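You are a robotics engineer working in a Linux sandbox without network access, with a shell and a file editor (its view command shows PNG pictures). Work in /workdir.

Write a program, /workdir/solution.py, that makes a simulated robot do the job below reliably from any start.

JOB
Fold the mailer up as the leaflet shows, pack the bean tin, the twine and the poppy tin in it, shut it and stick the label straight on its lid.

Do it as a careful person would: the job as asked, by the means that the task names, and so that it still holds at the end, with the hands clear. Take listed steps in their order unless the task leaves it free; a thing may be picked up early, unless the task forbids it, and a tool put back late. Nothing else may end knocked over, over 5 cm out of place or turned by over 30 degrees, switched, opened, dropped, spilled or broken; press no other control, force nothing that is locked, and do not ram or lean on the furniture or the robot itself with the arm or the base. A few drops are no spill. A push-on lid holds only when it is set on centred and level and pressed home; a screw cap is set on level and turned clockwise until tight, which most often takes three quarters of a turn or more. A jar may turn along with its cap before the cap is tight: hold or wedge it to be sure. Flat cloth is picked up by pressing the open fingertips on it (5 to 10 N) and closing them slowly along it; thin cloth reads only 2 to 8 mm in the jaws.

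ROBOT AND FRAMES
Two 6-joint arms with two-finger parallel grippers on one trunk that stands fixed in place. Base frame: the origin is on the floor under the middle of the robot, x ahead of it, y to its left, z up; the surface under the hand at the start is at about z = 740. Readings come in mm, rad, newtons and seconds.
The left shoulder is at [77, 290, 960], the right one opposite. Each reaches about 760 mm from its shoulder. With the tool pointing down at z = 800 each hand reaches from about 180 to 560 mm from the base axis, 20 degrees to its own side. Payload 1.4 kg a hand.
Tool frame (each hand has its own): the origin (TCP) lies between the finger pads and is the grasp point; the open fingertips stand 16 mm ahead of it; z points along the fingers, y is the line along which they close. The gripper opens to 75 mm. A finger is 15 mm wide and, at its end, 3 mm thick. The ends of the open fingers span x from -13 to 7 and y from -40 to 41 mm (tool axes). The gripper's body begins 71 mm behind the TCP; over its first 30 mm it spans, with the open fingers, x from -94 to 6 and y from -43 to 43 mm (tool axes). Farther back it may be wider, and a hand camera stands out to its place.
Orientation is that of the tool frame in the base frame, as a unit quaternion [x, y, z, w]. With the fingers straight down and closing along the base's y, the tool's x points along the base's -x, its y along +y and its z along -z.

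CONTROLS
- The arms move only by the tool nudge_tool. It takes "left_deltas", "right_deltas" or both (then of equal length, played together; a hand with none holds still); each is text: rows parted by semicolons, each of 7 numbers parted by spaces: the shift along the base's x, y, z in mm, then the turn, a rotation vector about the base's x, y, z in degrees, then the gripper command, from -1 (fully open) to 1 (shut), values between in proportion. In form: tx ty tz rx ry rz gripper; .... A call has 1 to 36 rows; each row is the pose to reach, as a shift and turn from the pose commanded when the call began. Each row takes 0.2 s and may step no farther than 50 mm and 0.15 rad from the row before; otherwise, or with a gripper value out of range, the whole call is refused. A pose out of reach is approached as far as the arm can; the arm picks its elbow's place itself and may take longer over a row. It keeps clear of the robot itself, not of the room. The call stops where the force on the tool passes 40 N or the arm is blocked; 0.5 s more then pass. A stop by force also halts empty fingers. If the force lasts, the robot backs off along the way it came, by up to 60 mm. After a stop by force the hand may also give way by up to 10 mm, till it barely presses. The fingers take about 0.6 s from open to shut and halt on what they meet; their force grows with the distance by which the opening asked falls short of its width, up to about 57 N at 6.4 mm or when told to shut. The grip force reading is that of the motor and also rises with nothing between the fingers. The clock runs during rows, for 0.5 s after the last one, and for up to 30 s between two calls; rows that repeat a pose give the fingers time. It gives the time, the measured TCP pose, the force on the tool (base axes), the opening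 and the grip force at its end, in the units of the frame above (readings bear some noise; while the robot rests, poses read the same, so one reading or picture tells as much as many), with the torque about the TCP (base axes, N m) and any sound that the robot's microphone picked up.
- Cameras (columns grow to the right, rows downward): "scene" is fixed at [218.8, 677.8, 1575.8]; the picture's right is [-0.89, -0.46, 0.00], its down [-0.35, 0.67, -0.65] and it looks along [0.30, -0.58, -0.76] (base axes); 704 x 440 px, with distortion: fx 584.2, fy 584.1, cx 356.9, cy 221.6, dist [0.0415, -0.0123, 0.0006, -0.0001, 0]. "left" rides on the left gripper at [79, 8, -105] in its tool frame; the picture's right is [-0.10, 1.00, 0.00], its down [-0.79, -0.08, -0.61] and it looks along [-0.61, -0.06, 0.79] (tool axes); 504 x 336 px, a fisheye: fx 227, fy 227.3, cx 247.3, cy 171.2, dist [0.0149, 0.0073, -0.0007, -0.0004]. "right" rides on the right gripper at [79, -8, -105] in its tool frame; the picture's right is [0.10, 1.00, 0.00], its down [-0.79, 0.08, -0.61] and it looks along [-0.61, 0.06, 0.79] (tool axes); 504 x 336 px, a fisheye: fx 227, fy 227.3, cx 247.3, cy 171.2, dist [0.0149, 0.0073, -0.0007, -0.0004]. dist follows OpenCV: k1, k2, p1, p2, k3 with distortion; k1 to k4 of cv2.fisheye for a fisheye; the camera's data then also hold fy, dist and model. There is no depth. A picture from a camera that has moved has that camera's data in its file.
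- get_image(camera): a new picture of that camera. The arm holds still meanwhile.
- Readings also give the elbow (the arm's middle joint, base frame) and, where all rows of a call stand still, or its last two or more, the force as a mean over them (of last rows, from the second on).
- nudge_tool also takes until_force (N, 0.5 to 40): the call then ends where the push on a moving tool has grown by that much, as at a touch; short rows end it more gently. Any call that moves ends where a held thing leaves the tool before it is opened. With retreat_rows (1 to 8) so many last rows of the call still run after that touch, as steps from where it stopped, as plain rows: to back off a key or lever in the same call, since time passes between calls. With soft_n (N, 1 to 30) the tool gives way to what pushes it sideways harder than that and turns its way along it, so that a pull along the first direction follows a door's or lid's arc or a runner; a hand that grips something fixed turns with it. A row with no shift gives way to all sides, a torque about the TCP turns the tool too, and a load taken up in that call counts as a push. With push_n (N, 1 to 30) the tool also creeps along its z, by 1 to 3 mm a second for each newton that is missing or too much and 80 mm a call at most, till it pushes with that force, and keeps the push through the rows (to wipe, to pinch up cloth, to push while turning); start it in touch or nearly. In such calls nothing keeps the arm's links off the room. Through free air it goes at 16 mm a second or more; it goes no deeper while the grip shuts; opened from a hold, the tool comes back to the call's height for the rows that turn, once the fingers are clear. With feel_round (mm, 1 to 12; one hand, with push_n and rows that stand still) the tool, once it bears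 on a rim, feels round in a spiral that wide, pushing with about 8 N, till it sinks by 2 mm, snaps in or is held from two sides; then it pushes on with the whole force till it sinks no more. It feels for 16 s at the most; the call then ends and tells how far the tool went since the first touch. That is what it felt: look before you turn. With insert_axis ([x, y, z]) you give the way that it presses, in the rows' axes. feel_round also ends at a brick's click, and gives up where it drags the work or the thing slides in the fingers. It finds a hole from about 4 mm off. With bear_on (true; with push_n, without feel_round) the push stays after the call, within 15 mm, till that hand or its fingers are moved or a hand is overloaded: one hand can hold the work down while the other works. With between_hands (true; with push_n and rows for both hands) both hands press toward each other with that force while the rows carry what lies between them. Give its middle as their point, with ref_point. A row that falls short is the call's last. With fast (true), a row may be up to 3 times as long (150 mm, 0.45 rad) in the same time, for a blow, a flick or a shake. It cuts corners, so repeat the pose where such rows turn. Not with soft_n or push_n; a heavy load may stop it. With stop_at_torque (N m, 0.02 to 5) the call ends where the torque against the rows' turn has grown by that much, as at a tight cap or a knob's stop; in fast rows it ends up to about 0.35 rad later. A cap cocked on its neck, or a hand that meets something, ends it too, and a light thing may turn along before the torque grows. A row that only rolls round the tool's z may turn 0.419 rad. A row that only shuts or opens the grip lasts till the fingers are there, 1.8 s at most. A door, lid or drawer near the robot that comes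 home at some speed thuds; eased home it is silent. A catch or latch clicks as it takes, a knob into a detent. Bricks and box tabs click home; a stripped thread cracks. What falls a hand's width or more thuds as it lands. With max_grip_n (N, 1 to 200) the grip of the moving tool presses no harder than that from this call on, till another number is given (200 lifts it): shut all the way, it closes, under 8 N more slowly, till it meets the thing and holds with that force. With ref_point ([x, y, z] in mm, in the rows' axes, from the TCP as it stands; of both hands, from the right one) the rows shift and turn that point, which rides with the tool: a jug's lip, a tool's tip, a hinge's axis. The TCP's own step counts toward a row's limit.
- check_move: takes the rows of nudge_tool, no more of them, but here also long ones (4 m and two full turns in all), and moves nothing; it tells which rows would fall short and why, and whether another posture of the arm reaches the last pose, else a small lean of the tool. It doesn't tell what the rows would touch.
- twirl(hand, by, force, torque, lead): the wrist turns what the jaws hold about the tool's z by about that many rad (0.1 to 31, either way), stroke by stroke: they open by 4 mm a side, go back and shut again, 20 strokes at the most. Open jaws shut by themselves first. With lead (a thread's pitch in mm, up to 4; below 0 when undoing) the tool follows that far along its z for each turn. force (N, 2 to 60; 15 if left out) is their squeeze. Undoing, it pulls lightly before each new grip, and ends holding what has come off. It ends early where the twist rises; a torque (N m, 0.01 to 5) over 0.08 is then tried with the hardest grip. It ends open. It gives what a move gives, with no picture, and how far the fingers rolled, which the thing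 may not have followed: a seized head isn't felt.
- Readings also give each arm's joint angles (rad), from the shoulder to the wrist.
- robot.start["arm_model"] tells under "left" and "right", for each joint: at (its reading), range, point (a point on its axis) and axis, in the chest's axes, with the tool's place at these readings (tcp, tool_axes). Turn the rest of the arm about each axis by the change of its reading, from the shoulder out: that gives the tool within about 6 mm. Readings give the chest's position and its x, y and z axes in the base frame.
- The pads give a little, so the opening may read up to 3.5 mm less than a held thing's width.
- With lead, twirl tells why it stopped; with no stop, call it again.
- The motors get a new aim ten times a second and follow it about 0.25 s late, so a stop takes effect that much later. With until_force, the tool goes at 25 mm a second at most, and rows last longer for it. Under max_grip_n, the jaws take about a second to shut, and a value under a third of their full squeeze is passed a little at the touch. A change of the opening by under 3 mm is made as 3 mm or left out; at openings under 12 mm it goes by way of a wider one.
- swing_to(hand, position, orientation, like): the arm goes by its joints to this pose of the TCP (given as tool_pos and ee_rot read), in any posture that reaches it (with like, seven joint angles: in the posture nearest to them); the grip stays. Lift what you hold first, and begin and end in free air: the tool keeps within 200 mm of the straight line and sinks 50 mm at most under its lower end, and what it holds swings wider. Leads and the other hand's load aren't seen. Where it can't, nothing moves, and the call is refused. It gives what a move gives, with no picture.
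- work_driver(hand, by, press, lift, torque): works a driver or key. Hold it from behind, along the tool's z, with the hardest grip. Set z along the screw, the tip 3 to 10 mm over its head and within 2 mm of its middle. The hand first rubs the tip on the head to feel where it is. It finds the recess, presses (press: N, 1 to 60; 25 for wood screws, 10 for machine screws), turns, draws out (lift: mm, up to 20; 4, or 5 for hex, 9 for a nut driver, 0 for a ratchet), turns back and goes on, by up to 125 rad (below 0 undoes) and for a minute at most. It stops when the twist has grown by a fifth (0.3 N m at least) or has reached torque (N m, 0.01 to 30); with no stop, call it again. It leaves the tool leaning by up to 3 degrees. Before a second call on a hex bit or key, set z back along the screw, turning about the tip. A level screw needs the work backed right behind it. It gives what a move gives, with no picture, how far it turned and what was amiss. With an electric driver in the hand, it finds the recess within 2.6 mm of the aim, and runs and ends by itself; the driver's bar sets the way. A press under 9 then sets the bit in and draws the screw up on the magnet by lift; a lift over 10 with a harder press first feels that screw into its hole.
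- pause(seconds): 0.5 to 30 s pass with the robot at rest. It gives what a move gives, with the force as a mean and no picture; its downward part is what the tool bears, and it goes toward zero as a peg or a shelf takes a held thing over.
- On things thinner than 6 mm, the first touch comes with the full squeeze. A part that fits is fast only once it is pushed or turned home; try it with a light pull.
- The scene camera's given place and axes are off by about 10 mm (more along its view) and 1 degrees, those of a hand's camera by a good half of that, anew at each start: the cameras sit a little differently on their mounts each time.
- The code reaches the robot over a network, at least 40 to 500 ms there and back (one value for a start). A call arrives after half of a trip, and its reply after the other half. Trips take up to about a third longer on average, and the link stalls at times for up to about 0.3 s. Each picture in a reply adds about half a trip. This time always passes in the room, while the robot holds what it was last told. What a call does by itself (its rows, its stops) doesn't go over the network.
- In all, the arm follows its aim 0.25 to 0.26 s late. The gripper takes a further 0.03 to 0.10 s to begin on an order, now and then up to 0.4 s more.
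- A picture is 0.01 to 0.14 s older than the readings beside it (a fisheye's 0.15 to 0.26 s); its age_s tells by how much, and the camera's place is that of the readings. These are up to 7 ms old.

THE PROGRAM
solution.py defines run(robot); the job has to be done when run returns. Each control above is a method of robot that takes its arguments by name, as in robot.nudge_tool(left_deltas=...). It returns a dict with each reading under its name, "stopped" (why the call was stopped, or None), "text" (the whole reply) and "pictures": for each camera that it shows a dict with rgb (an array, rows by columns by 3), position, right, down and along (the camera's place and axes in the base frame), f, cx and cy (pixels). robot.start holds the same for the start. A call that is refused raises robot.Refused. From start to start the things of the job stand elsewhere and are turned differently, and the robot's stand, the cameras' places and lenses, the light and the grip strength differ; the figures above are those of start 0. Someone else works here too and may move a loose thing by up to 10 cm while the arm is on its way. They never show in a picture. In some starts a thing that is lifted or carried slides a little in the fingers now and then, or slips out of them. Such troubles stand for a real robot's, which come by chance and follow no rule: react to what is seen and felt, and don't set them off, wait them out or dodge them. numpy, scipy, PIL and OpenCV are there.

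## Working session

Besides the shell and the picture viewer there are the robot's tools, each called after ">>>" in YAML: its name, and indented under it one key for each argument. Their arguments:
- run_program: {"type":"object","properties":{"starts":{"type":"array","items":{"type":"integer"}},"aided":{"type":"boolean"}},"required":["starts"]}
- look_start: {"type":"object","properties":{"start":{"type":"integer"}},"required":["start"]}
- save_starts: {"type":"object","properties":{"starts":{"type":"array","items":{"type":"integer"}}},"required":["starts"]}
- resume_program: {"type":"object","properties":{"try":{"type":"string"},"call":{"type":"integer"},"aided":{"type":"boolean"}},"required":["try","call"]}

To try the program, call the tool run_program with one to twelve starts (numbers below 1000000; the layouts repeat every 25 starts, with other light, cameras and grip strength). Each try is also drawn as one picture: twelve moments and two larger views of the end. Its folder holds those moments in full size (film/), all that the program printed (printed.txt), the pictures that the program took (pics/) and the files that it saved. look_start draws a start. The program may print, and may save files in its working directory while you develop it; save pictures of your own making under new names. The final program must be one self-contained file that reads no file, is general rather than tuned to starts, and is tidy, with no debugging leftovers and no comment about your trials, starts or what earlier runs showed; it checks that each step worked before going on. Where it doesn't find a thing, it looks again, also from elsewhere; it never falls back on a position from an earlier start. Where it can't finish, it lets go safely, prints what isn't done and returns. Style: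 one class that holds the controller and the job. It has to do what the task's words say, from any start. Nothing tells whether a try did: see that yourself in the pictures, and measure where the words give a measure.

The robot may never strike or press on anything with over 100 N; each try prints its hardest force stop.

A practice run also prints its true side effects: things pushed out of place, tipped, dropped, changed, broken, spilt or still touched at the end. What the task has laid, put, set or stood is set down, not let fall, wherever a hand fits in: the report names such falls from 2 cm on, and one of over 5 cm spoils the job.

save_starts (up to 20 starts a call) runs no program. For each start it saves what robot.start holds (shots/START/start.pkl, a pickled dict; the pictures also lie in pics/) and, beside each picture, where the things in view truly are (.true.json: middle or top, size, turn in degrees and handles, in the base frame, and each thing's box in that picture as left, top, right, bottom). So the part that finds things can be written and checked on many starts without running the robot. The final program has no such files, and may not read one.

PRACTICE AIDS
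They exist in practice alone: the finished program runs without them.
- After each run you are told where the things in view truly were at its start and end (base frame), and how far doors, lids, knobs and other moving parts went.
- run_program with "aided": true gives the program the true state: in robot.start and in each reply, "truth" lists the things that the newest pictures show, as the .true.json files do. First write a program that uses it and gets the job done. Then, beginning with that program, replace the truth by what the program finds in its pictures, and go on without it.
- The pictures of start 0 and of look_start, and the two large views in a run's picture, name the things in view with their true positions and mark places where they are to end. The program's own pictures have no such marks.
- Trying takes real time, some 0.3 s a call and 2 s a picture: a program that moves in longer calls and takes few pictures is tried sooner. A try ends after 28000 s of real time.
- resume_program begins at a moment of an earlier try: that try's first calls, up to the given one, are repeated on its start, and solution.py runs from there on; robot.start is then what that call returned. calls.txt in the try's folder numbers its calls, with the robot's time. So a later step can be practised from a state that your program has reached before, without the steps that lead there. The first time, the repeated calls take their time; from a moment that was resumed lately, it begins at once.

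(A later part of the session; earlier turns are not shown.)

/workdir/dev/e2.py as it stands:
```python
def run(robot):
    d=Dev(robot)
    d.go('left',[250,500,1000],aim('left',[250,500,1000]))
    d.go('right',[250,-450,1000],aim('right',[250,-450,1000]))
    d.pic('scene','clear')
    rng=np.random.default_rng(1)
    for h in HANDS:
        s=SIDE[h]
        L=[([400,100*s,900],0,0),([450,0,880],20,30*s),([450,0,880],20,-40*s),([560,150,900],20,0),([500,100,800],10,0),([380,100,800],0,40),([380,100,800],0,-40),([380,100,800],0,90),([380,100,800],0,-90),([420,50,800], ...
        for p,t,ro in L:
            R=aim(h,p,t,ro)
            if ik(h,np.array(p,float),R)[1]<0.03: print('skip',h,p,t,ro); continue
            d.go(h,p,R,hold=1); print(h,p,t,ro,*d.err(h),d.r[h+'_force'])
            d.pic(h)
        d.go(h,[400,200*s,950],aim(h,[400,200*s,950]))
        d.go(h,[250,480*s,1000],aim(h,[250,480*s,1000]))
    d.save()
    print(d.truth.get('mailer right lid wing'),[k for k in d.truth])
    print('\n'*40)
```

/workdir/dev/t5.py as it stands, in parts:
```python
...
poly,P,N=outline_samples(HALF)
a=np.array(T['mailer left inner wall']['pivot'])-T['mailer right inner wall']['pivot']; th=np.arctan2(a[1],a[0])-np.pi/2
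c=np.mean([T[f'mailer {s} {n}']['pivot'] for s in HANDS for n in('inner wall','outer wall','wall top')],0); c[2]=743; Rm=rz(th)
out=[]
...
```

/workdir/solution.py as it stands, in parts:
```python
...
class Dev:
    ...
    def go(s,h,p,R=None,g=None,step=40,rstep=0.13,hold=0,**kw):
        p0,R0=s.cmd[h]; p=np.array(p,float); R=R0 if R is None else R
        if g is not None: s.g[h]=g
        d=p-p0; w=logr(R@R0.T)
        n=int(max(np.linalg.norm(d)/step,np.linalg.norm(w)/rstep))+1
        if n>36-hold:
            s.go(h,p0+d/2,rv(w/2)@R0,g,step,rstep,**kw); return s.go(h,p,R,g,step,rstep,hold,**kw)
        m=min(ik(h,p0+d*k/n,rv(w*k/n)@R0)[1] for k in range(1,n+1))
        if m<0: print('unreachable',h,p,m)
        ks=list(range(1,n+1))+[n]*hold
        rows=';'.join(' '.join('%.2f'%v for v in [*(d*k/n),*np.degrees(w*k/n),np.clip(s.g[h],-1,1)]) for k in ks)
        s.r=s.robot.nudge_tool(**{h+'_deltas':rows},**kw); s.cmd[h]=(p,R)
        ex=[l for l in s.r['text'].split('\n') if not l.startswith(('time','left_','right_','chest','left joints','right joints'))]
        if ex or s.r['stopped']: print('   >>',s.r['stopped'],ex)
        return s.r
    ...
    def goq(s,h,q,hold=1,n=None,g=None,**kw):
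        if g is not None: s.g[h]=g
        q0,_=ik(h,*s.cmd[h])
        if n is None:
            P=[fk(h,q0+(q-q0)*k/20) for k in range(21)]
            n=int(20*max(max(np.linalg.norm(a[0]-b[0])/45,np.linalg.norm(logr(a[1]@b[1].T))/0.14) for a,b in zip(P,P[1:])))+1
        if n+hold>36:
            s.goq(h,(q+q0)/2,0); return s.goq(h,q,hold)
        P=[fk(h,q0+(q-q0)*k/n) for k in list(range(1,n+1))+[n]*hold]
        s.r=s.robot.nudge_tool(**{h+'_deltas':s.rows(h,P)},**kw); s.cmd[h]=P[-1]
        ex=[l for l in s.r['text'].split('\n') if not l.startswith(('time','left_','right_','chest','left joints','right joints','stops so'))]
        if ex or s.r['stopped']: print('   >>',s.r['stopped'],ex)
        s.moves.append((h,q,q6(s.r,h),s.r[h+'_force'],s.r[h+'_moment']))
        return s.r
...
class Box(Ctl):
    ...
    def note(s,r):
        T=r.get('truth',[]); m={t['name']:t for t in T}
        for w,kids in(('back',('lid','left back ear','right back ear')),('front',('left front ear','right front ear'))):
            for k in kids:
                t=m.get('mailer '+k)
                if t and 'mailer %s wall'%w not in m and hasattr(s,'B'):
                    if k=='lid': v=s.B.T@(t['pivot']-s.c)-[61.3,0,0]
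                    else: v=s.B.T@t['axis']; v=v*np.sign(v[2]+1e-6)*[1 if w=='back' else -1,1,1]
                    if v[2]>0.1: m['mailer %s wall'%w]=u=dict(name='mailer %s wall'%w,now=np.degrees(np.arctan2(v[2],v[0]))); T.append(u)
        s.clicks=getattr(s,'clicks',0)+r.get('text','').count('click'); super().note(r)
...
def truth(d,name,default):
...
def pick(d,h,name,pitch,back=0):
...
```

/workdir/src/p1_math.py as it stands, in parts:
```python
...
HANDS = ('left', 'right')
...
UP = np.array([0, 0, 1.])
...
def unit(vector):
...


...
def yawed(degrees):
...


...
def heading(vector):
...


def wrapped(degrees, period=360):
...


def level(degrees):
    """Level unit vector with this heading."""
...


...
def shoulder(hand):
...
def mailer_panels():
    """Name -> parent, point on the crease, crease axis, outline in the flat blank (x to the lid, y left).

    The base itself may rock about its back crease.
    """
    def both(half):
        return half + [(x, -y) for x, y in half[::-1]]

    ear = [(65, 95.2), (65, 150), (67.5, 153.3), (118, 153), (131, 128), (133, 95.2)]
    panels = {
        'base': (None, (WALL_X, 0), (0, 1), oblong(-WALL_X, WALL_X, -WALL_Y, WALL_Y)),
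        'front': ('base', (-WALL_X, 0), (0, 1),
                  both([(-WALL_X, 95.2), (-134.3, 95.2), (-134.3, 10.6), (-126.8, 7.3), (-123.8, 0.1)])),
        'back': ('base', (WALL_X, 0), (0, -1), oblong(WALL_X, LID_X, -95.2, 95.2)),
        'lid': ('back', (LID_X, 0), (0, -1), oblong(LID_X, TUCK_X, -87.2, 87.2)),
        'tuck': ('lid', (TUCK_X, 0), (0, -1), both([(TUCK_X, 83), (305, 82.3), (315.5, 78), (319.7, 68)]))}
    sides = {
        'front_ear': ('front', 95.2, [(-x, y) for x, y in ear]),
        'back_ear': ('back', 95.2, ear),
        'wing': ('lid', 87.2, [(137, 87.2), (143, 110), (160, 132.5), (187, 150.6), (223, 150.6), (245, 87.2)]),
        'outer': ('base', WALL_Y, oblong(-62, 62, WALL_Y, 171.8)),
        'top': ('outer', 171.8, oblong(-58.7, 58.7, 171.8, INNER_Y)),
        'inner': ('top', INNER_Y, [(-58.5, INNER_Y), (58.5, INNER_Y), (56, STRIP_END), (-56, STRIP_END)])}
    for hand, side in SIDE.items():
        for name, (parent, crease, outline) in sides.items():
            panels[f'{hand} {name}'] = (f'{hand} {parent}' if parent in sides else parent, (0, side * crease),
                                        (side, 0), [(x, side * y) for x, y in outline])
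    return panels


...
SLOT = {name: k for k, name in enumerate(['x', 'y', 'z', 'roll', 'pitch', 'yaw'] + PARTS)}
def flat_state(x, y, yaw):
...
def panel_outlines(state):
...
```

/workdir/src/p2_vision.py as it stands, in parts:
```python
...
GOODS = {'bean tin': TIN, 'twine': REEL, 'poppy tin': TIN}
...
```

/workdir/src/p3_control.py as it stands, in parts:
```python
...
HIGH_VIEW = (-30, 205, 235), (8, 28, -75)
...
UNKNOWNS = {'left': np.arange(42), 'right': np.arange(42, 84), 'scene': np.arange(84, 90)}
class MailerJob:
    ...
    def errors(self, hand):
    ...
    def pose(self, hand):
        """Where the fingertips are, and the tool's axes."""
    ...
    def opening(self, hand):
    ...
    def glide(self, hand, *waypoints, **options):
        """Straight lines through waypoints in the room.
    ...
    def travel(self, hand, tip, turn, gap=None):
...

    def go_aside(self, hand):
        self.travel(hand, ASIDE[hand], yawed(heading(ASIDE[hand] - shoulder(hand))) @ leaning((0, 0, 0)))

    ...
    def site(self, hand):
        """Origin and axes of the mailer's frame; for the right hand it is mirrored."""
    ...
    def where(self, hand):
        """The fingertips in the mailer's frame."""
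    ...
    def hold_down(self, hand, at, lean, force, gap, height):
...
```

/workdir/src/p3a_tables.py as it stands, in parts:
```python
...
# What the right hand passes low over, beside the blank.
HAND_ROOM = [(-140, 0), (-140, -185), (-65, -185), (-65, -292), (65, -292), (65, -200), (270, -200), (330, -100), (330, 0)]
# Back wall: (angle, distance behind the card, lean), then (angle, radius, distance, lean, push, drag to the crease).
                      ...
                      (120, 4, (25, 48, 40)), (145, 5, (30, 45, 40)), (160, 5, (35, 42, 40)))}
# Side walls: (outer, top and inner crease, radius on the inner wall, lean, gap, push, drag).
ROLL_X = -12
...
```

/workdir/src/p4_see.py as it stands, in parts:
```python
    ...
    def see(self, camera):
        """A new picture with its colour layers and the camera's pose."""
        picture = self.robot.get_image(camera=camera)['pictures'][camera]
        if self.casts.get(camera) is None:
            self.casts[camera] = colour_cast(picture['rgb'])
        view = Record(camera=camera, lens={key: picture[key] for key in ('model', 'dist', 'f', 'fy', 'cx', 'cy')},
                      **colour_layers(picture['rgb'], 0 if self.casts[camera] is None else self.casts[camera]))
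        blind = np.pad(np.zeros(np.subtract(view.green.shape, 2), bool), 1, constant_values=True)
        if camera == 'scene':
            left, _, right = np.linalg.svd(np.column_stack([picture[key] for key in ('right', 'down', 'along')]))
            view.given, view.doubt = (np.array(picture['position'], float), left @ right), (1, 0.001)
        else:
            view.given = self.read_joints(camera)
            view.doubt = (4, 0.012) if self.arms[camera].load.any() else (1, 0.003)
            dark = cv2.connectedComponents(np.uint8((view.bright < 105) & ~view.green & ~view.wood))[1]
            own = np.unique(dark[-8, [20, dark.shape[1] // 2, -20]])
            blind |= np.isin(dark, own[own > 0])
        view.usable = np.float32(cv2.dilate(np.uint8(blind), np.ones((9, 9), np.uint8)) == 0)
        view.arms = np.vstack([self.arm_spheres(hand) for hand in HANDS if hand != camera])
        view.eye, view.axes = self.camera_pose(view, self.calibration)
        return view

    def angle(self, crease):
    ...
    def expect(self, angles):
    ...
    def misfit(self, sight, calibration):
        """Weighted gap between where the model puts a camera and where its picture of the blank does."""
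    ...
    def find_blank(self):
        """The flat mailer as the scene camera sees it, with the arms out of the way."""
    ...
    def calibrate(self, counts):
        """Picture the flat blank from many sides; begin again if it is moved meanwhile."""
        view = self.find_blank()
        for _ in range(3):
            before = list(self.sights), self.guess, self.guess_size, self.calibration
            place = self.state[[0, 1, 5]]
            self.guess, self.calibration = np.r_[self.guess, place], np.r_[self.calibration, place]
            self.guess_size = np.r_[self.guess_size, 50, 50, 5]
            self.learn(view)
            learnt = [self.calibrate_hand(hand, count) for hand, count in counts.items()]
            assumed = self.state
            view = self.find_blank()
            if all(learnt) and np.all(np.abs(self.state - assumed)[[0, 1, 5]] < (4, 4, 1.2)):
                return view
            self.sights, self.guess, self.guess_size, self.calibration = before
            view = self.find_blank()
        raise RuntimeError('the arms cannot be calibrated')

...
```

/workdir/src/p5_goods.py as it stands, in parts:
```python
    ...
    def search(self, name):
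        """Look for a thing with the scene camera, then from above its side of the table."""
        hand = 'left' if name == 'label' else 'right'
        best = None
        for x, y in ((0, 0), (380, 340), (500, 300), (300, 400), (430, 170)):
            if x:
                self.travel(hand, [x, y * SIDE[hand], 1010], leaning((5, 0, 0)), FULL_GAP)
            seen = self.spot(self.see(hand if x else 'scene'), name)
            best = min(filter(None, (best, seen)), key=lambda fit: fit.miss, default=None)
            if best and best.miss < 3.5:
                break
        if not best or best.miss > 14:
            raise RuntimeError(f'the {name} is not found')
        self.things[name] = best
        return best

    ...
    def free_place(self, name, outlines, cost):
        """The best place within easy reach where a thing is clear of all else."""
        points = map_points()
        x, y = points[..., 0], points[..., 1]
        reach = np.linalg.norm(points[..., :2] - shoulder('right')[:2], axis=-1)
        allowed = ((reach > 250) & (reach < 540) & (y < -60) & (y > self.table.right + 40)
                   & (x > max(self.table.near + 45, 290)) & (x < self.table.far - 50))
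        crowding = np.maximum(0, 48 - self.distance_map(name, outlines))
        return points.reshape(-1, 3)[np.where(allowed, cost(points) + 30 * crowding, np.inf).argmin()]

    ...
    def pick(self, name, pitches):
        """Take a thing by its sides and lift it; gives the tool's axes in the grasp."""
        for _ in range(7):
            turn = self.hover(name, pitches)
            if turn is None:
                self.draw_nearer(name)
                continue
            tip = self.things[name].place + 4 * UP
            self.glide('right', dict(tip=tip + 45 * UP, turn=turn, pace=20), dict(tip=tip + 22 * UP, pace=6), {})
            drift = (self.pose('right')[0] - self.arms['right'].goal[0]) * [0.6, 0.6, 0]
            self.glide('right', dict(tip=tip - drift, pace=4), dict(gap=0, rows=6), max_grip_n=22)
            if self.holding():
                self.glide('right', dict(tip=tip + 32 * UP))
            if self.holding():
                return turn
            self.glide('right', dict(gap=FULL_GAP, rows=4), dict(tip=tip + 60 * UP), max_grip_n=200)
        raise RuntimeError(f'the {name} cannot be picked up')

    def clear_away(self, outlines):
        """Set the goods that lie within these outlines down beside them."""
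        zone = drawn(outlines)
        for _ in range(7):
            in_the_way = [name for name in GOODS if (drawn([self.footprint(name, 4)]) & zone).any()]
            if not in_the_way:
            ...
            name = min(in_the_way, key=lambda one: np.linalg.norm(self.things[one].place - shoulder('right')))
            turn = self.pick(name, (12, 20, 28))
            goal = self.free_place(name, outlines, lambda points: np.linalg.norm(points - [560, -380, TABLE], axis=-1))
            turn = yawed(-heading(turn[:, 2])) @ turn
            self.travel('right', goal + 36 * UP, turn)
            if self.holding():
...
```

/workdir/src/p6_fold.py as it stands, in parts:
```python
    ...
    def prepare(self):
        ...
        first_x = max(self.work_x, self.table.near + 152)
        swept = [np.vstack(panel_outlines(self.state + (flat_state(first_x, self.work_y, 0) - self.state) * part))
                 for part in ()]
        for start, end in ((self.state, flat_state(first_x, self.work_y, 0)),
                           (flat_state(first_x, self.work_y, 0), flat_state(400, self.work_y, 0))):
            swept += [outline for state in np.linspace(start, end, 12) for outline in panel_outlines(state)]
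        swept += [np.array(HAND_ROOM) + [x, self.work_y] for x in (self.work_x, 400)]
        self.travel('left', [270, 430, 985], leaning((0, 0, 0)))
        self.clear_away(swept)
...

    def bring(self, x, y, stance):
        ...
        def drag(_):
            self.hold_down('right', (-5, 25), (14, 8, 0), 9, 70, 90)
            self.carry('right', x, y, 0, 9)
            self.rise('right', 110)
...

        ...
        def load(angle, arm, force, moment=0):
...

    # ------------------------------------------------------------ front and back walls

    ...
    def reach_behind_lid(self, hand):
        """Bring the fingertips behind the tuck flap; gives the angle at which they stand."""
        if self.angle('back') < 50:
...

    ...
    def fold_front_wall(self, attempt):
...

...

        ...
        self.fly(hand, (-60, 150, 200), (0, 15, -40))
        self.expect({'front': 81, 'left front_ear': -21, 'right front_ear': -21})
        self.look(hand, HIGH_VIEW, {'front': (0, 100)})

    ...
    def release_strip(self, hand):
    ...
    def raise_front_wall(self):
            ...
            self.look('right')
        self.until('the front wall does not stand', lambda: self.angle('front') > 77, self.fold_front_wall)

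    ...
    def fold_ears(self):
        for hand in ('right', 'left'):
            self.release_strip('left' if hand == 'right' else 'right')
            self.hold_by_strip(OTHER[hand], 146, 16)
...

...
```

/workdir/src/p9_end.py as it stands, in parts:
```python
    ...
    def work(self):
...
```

```bash
cd /workdir/src && python3 - <<'E'
import re
def sub(f,a,b,n=1):
    s=open(f).read(); assert s.count(a)>=1,(f,a); open(f,'w').write(s.replace(a,b) if n==0 else s.replace(a,b,n))
sub('p6_fold.py',"""        swept = [np.vstack(panel_outlines(self.state + (flat_state(first_x, self.work_y, 0) - self.state) * part))
                 for part in ()]
        for start, end in ((self.state, flat_state(first_x, self.work_y, 0)),
                           (flat_state(first_x, self.work_y, 0), flat_state(400, self.work_y, 0))):
            swept += [outline for state in np.linspace(start, end, 12) for outline in panel_outlines(state)]
        swept += [np.array(HAND_ROOM) + [x, self.work_y] for x in (self.work_x, 400)]
""","""        swept = [np.add(HAND_ROOM, [x, self.work_y]) for x in (self.work_x, first_x, 400)]
        for state in np.linspace(self.state, flat_state(first_x, self.work_y, 0), 12):
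            swept += panel_outlines(state)
""")
sub('p6_fold.py',"""            self.hold_down('right', (-5, 25), (14, 8, 0), 9, 70, 90)
""","""            origin, axes = self.site('right')
            way = (axes.T @ (origin - shoulder('right')))[:2]
            ahead, outward = unit(way) * np.interp(np.linalg.norm(way), [450, 620], [10, 36])
            self.hold_down('right', (-5, 15), (ahead, -outward, heading(way)), 9, 70, 90)
""")
sub('p6_fold.py',"self.release_strip('left' if hand == 'right' else 'right')","self.release_strip('left')")
sub('p3a_tables.py',"(65, -200), (270, -200), (330, -100), (330, 0)]","(65, -200), (420, -175), (420, 0)]")
sub('p5_goods.py',"((0, 0), (380, 340), (500, 300), (300, 400), (430, 170))","((0, 0), (380, 340), (520, 350), (300, 400))")
sub('p5_goods.py',"(reach < 540)","(reach < 528)")
sub('p5_goods.py',"turn = self.pick(name, (12, 20, 28))","turn = self.pick(name, (16, 23, 30))")
sub('p5_goods.py',"self.travel('right', goal + 36 * UP, turn)","self.glide('right', dict(tip=goal + 42 * UP, turn=turn, pace=20))")
sub('p5_goods.py',"dict(tip=tip + 32 * UP))","dict(tip=tip + 38 * UP))")
E
cat > hooks.py <<'E'


# ================================================================ DEV ONLY
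import pickle, glob, os, time, threading, _thread, traceback
np.set_printoptions(precision=1, suppress=True, linewidth=200)
def dbg(*a):
    with open('dbg.txt', 'a') as f: print(*a, file=f)
def watchdog(sec):
    def stop():
        _thread.interrupt_main(); time.sleep(30); os._exit(1)
    t = threading.Timer(sec, stop); t.daemon = True; t.start()
TRUE = {'front wall': 'front', 'back wall': 'back', 'lid': 'lid', 'tuck flap': 'tuck'}
for _h in HANDS:
    TRUE.update({f'{_h} {a}': f'{_h} {b}' for a, b in (('front ear', 'front_ear'), ('back ear', 'back_ear'), ('lid wing', 'wing'), ('outer wall', 'outer'), ('wall top', 'top'), ('inner wall', 'inner'))})
def short(k): return k.replace('left ', 'L').replace('right ', 'R').replace('front_ear', 'fe').replace('back_ear', 'be')
class Spy:
    def __init__(s, robot, n): s.robot = robot; s.n = n; s.Refused = robot.Refused; s.start = robot.start; s.job = None; s.pics = 0
    def __getattr__(s, k):
        f = getattr(s.robot, k)
        def g(**kw):
            s.n += 1; r = f(**kw); s.job.note(r); s.pics += k == 'get_image'
            ex = [l for l in r['text'].split('\n') if not l.startswith(('time', 'left_', 'right_', 'chest', 'left joints', 'right joints', 'stops so', 'picture', 'truth'))]
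            if k != 'get_image' and (ex or r['stopped']): dbg('   >>', s.n, str(ex)[:260])
            return r
        return g
class Dev(MailerJob):
    verbose = True; correct = True
    def __init__(s, robot):
        s.truth = {}; s.fresh = {}; s.said = {}; s.gauge = None; s.views = []; s.looks = []; s.note(robot.start)
        super().__init__(Spy(robot, 0)); s.robot.job = s
    def __getstate__(s): return {k: v for k, v in s.__dict__.items() if k not in ('robot', 'views', 'looks', 'reading')}
    def keep(s, name=None):
        s.calls = s.robot.n; os.makedirs('st', exist_ok=True); pickle.dump(s.__getstate__(), open(f'st/{name or s.calls}.pkl', 'wb'))
    def mark(s, name): s.keep(name); dbg('MARK', name, 'call', s.robot.n, 'real %.0f' % (time.time() - T0))
    def note(s, r):
        T = {t['name']: t for t in r.get('truth', [])}; s.truth.update(T); s.fresh = {TRUE[k[7:]]: t['now'] for k, t in T.items() if k[7:] in TRUE}
        m = T.get('mailer')
        if m:
            B = yawed(m['yaw'] + 90)
            for w, kids in (('back', ('lid', 'left back ear', 'right back ear')), ('front', ('left front ear', 'right front ear'))):
                for k in kids:
                    t = T.get('mailer ' + k)
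                    if t and w not in s.fresh and m['tilt'] < 3:
                        if k == 'lid': v = B.T @ (np.array(t['pivot']) - m['centre']) - [61.3, 0, 0]
                        else: v = B.T @ t['axis']; v = v * np.sign(v[2] + 1e-6) * [1 if w == 'back' else -1, 1, 1]
                        if v[2] > 0.1: s.fresh[w] = np.degrees(np.arctan2(v[2], v[0]))
            s.fresh.update(x=m['centre'][0], y=m['centre'][1], yaw=wrapped(m['yaw'] + 90), tilt=m['tilt'])
            if s.gauge is not None:
                p = s.mine(m['centre']); s.fresh.update(x=p[0], y=p[1], yaw=s.fresh['yaw'] + s.gauge[2])
    def mine(s, p): return yawed(s.gauge[2]) @ (np.array(p, float) - s.gauge[0]) + s.gauge[1] if s.gauge is not None else np.array(p, float)
    def changes(s):
        a = {k: round(v) for k, v in s.fresh.items() if abs(v - s.said.get(k, 0)) > 1.6}; s.said.update(a)
        return ' '.join('%s=%d' % (short(k), v) for k, v in a.items())
    def play(s, hand, plan, **o):
        ok = super().play(hand, plan, **o); s.keep(); tag = [f.name for f in traceback.extract_stack() if f.name not in ('play', 'glide', 'move', 'sweep', 'travel', 'fly', '<lambda>', '<genexpr>', 'insist')][-1]
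        if s.verbose and tag not in ('calibrate_hand', 'go_aside'):
            c = s.changes(); axes = s.site(hand)[1]; e = axes.T @ (s.pose(hand)[0] - s.arms[hand].goal[0])
            if c or not (tag in ('look', 'rise') or np.linalg.norm(e) < 4):
                dbg(s.robot.n, tag, hand[0], np.round(s.where(hand)), 'err', np.round(e), 'op %.0f' % s.opening(hand), c)
        if s.fresh.get('tilt', 0) > 50: raise RuntimeError('tipped')
        return ok
    def see(s, camera):
        v = super().see(camera); v.index = s.robot.pics - 1
        s.views.append(dict({k: getattr(v, k) for k in ('camera', 'lens', 'eye', 'axes', 'doubt', 'arms', 'given', 'index')}, cast=s.casts[camera], call=s.robot.n, fresh=dict(s.fresh), state=s.state.copy(),
                            things={k: (s.mine(t['centre']), t['yaw'] + (s.gauge[2] if s.gauge else 0), t['tilt']) for k, t in s.truth.items() if k in (*GOODS, 'label')}))
        s.keep(); return v
    def learn(s, view):
        ok = super().learn(view)
        if not ok: dbg('  learn failed', s.robot.n, view.camera)
        return ok
    def calibrate(s, counts):
        v = super().calibrate(counts); m = s.truth.get('mailer')
        dbg('calibrated', {c: '%.1f' % np.mean([np.sum(s.misfit(k, s.calibration) ** 2) / 6 for k in s.sights if k.camera == c] or [0]) for c in UNKNOWNS}, s.state[[0, 1, 5]], m and (m['centre'], m['yaw'] + 90))
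        for h in HANDS: dbg('   ', h, 'lag', s.arms[h].lag * 1e3, 'bias', s.arms[h].bias * 1e3, 'foot', s.errors(h)[30:33], 'cam', s.errors(h)[6:9])
        if m:
            a = np.array(s.truth['mailer left inner wall']['pivot']) - s.truth['mailer right inner wall']['pivot'] if all(f'mailer {h} inner wall' in s.truth for h in HANDS) else level(m['yaw'] + 180)
            yaw = heading(a) - 90; yaw = yaw if abs(wrapped(yaw - m['yaw'] - 90)) < 0.7 else m['yaw'] + 90
            s.gauge = np.r_[m['centre'][:2], 0], np.r_[s.state[:2], 0], wrapped(s.state[5] - yaw)
        return v
    def survey_table(s, view): super().survey_table(view); dbg(s.table)
    def spot(s, view, name):
        f = super().spot(view, name); t = s.truth.get(name)
        dbg(s.robot.n, 'spot', name, view.camera, f and (f.place[:2], round(f.yaw), round(f.miss, 1)), 'err', f and t and ((f.place - s.mine(t['centre']))[:2], round(wrapped(f.yaw - t['yaw'] - (90 if name == 'label' else 0), 180)))); return f
    def estimate(s, views, unsure):
        fit = super().estimate(views, unsure); s.last = Record(found=fit.found, share=fit.share, spread=fit.spread)
        s.looks.append(dict(views=[v.index for v in views], unsure=unsure, prior=s.state.copy(), fit=fit.state.copy(), fresh=dict(s.fresh))); return fit
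    def look(s, hand, stance=HIGH_VIEW, unsure=None):
        try: super().look(hand, stance, unsure)
        except RuntimeError as e:
            dbg('LOOK FAILED', e)
            if not (s.correct and s.fresh): raise
        true = {}
        for v in s.views[-3:]: true.update(v['fresh'])
        bad = {k: s.angle(k) - v for k, v in true.items() if k in SLOT and abs(s.angle(k) - v) > (1.4 if k in ('x', 'y', 'yaw') else 2.5 if k in (unsure or ()) or k in ('front', 'back') else 6)}
        dbg(s.robot.n, 'LOOK', hand[0], '%d %.2f' % (s.last.found, s.last.share), ' '.join('%s=%.0f' % (short(k), s.angle(k)) for k in unsure or ()), '| off:', ' '.join('%s%+.0f' % (short(k), v) for k, v in bad.items()), '|', s.changes())
        if s.correct and true.get('tilt', 0) < 4: s.expect({k: true[k] for k, v in bad.items() if abs(v) > 4})
        s.keep()
    def stages(s):
        def wrap(name, f):
            def g(): f(); s.mark(f.__name__)
            return name, g
        L = super().stages(); names = [f.__name__ for _, f in L]
        return [wrap(*a) for a in L[names.index(s.first) if s.first else 0:names.index(s.final) + 1 if s.final else None]]
    def save(s): pickle.dump((s.views, s.looks), open('log.pkl', 'wb'))
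def begin(robot, state=None):
    global T0; T0 = time.time()
    if state is None: return Dev(robot)
    run, name = state.split('/'); d = Dev.__new__(Dev); d.__dict__.update(pickle.load(open(glob.glob(f'/workdir/runs/{run}*/st/{name}.pkl')[0], 'rb')))
    d.views = []; d.looks = []; d.robot = Spy(robot, d.calls); d.robot.job = d; d.reading = robot.start; return d
def go(robot, state=None, first=None, final=None, limit=2400, extra=None):
    watchdog(limit); d = begin(robot, state); d.first = first; d.final = final
    try: extra(d) if extra else d.work()
    except BaseException: dbg(traceback.format_exc()); print(traceback.format_exc()[-600:])
    dbg('END', d.robot.n, 'real %.0f' % (time.time() - T0)); d.save()
E
cat > mk.sh <<'E'
#!/bin/bash
# mk.sh            -> final program
# mk.sh 'go(robot,...)' -> dev program
cd /workdir/src; cat p1_math.py p2_vision.py p3a_tables.py p3_control.py p4_see.py p5_goods.py p6_fold.py $(ls p7*.py p8*.py 2>/dev/null) p9_end.py > job.py
if [ -z "$1" ]; then cp job.py ../solution.py; else (cat job.py hooks.py; [ -n "$2" ] && cat "$2"; echo "def run(robot): $1") > ../solution.py; fi
python3 -m py_compile ../solution.py && rm -rf ../__pycache__
E
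chmod +x mk.sh; ./mk.sh "go(robot,final='prepare',limit=900)"; python3 -m pyflakes job.py 2>&1 | head; df -h /workdir | tail -1
cat > off.py <<'E'
import pickle,json,glob,time,sys
exec(open('/workdir/src/job.py').read())
np.set_printoptions(precision=1,suppress=True,linewidth=200)
class Fake:
    Refused=ValueError
    def __init__(s,start): s.start=start
    def get_image(s,camera): return s.start
E
python3 - <<'E'
exec(open('/workdir/src/off.py').read())
for s in range(12):
    st=pickle.load(open(f'/workdir/shots/{s}/start.pkl','rb')); T={t['name']:t for f in glob.glob(f'/workdir/shots/{s}/pics/*.true.json') for t in json.load(open(f))['things']}
    j=MailerJob(Fake(st)); j.go_aside=lambda h:None; t=time.time(); v=j.find_blank(); t=time.time()-t
    place=j.state[[0,1,5]]; j.guess=np.r_[j.guess,place]; j.calibration=np.r_[j.calibration,place]; j.guess_size=np.r_[j.guess_size,50,50,5]
    ok=[j.learn(j.see(c)) for c in('scene','left','right')]; v=j.see('scene'); j.survey_table(v)
    e=j.state[:2]-T['mailer']['centre'][:2]
    o=[(n[0],(f.place[:2]-T[n]['centre'][:2]-e).round(),round(wrapped(f.yaw-T[n]['yaw']-90*(n=='label'),180)),round(f.miss,1)) if f else None for n in(*GOODS,'label') for f in[j.spot(v,n)]]
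    print(s,'%.1fs'%t,ok,e,round(j.state[5]-T['mailer']['yaw']-90,1),[int(v) for v in vars(j.table).values()],str(o).replace('array','').replace('np.float64',''))
E
```

```text
python3.13: No module named pyflakes
/dev/vda        252G  1.9G   80G   3% /
0 0.4s [True, True, True] [-6.1 -0.9] -0.2 [256, -400, 770] [None, None, None, ('l', ([ 2., -3.]), 0, (0.5))]
1 0.3s [True, True, True] [-12.1  -1.6] 0.5 [248, -496, 762] [('b', ([3., 4.]), -14, (9.9)), ('t', ([-0.,  9.]), 4, (4.1)), ('p', ([15.,  9.]), 15, (13.8)), ('l', ([-5.,  0.]), 0, (0.5))]
2 0.3s [True, True, True] [ 5.2 -5.7] 1.1 [168, -400, 682] [None, ('t', ([0., 3.]), 66, (1.9)), None, ('l', ([-4., -0.]), 1, (0.9))]
3 0.2s [True, True, True] [-2.1 -2.4] 1.0 [176, -400, 678] [('b', ([-19.,  -9.]), 40, (12.6)), None, ('p', ([4., 5.]), 38, (10.3)), ('l', ([-3.,  1.]), 1, (0.4))]
4 0.4s [True, True, True] [-6.4 -3.2] -0.4 [256, -400, 770] [None, ('t', ([-2.,  1.]), -70, (2.3)), None, ('l', ([ 1., -2.]), 0, (0.6))]
5 0.3s [True, True, True] [-5.6 -4.2] 0.0 [208, -404, 718] [('b', ([ 6., -1.]), 75, (6.9)), ('t', ([-9., -5.]), -51, (6.1)), None, ('l', ([-1.,  0.]), 0, (0.6))]
6 0.2s [True, True, True] [ 6.2 -5.1] 0.8 [272, -404, 782] [('b', ([ 1., -3.]), 3, (3.1)), ('t', ([1., 1.]), -52, (1.8)), ('p', ([-2.,  5.]), -19, (8.9)), ('l', ([-3., -1.]), 1, (0.5))]
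7 0.2s [True, True, True] [4.4 1.6] 0.5 [316, -448, 830] [None, ('t', ([-1.,  1.]), -32, (2.6)), ('p', ([-6., 13.]), -3, (13.1)), ('l', ([-2., -1.]), 0, (0.6))]
8 0.2s [True, True, True] [8.8 2. ] 0.3 [224, -396, 742] [('b', ([-5., 26.]), 87, (16.1)), ('t', ([1., 2.]), -53, (2.7)), ('p', ([-2.,  4.]), 24, (10.7)), ('l', ([-1.,  1.]), 0, (0.7))]
9 0.2s [True, True, True] [-4.   6.7] -0.1 [212, -492, 722] [None, ('t', ([-3.,  1.]), -4, (2.5)), ('p', ([-0., -4.]), 1, (6.2)), ('l', ([ 2., -1.]), -1, (0.3))]
10 0.2s [True, True, True] [14.5 -1.8] 0.7 [60, -620, 682] [None, ('t', ([1., 1.]), -30, (1.4)), None, ('l', ([16., -4.]), 89, (10.3))]
11 0.2s [True, True, True] [0.4 1.3] -0.1 [216, -348, 726] [None, ('t', ([-2., -3.]), -25, (2.2)), None, ('l', ([ 2., -1.]), -1, (0.7))]
```

```bash
cd /workdir && ls && ls src && wc -l src/*.py && cat src/mk.sh
```

```text
dev
pics
runs
shots
solution.py
src
start0
hooks.py
job.py
mk.sh
off.py
p1_math.py
p2_vision.py
p3_control.py
p3a_tables.py
p4_see.py
p5_goods.py
p6_fold.py
p9_end.py
   114 src/hooks.py
  1552 src/job.py
     7 src/off.py
   274 src/p1_math.py
   304 src/p2_vision.py
   234 src/p3_control.py
    24 src/p3a_tables.py
   214 src/p4_see.py
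   167 src/p5_goods.py
   305 src/p6_fold.py
    30 src/p9_end.py
  3225 total
#!/bin/bash
# mk.sh            -> final program
# mk.sh 'go(robot,...)' -> dev program
cd /workdir/src; cat p1_math.py p2_vision.py p3a_tables.py p3_control.py p4_see.py p5_goods.py p6_fold.py $(ls p7*.py p8*.py 2>/dev/null) p9_end.py > job.py
if [ -z "$1" ]; then cp job.py ../solution.py; else (cat job.py hooks.py; [ -n "$2" ] && cat "$2"; echo "def run(robot): $1") > ../solution.py; fi
python3 -m py_compile ../solution.py && rm -rf ../__pycache__
```

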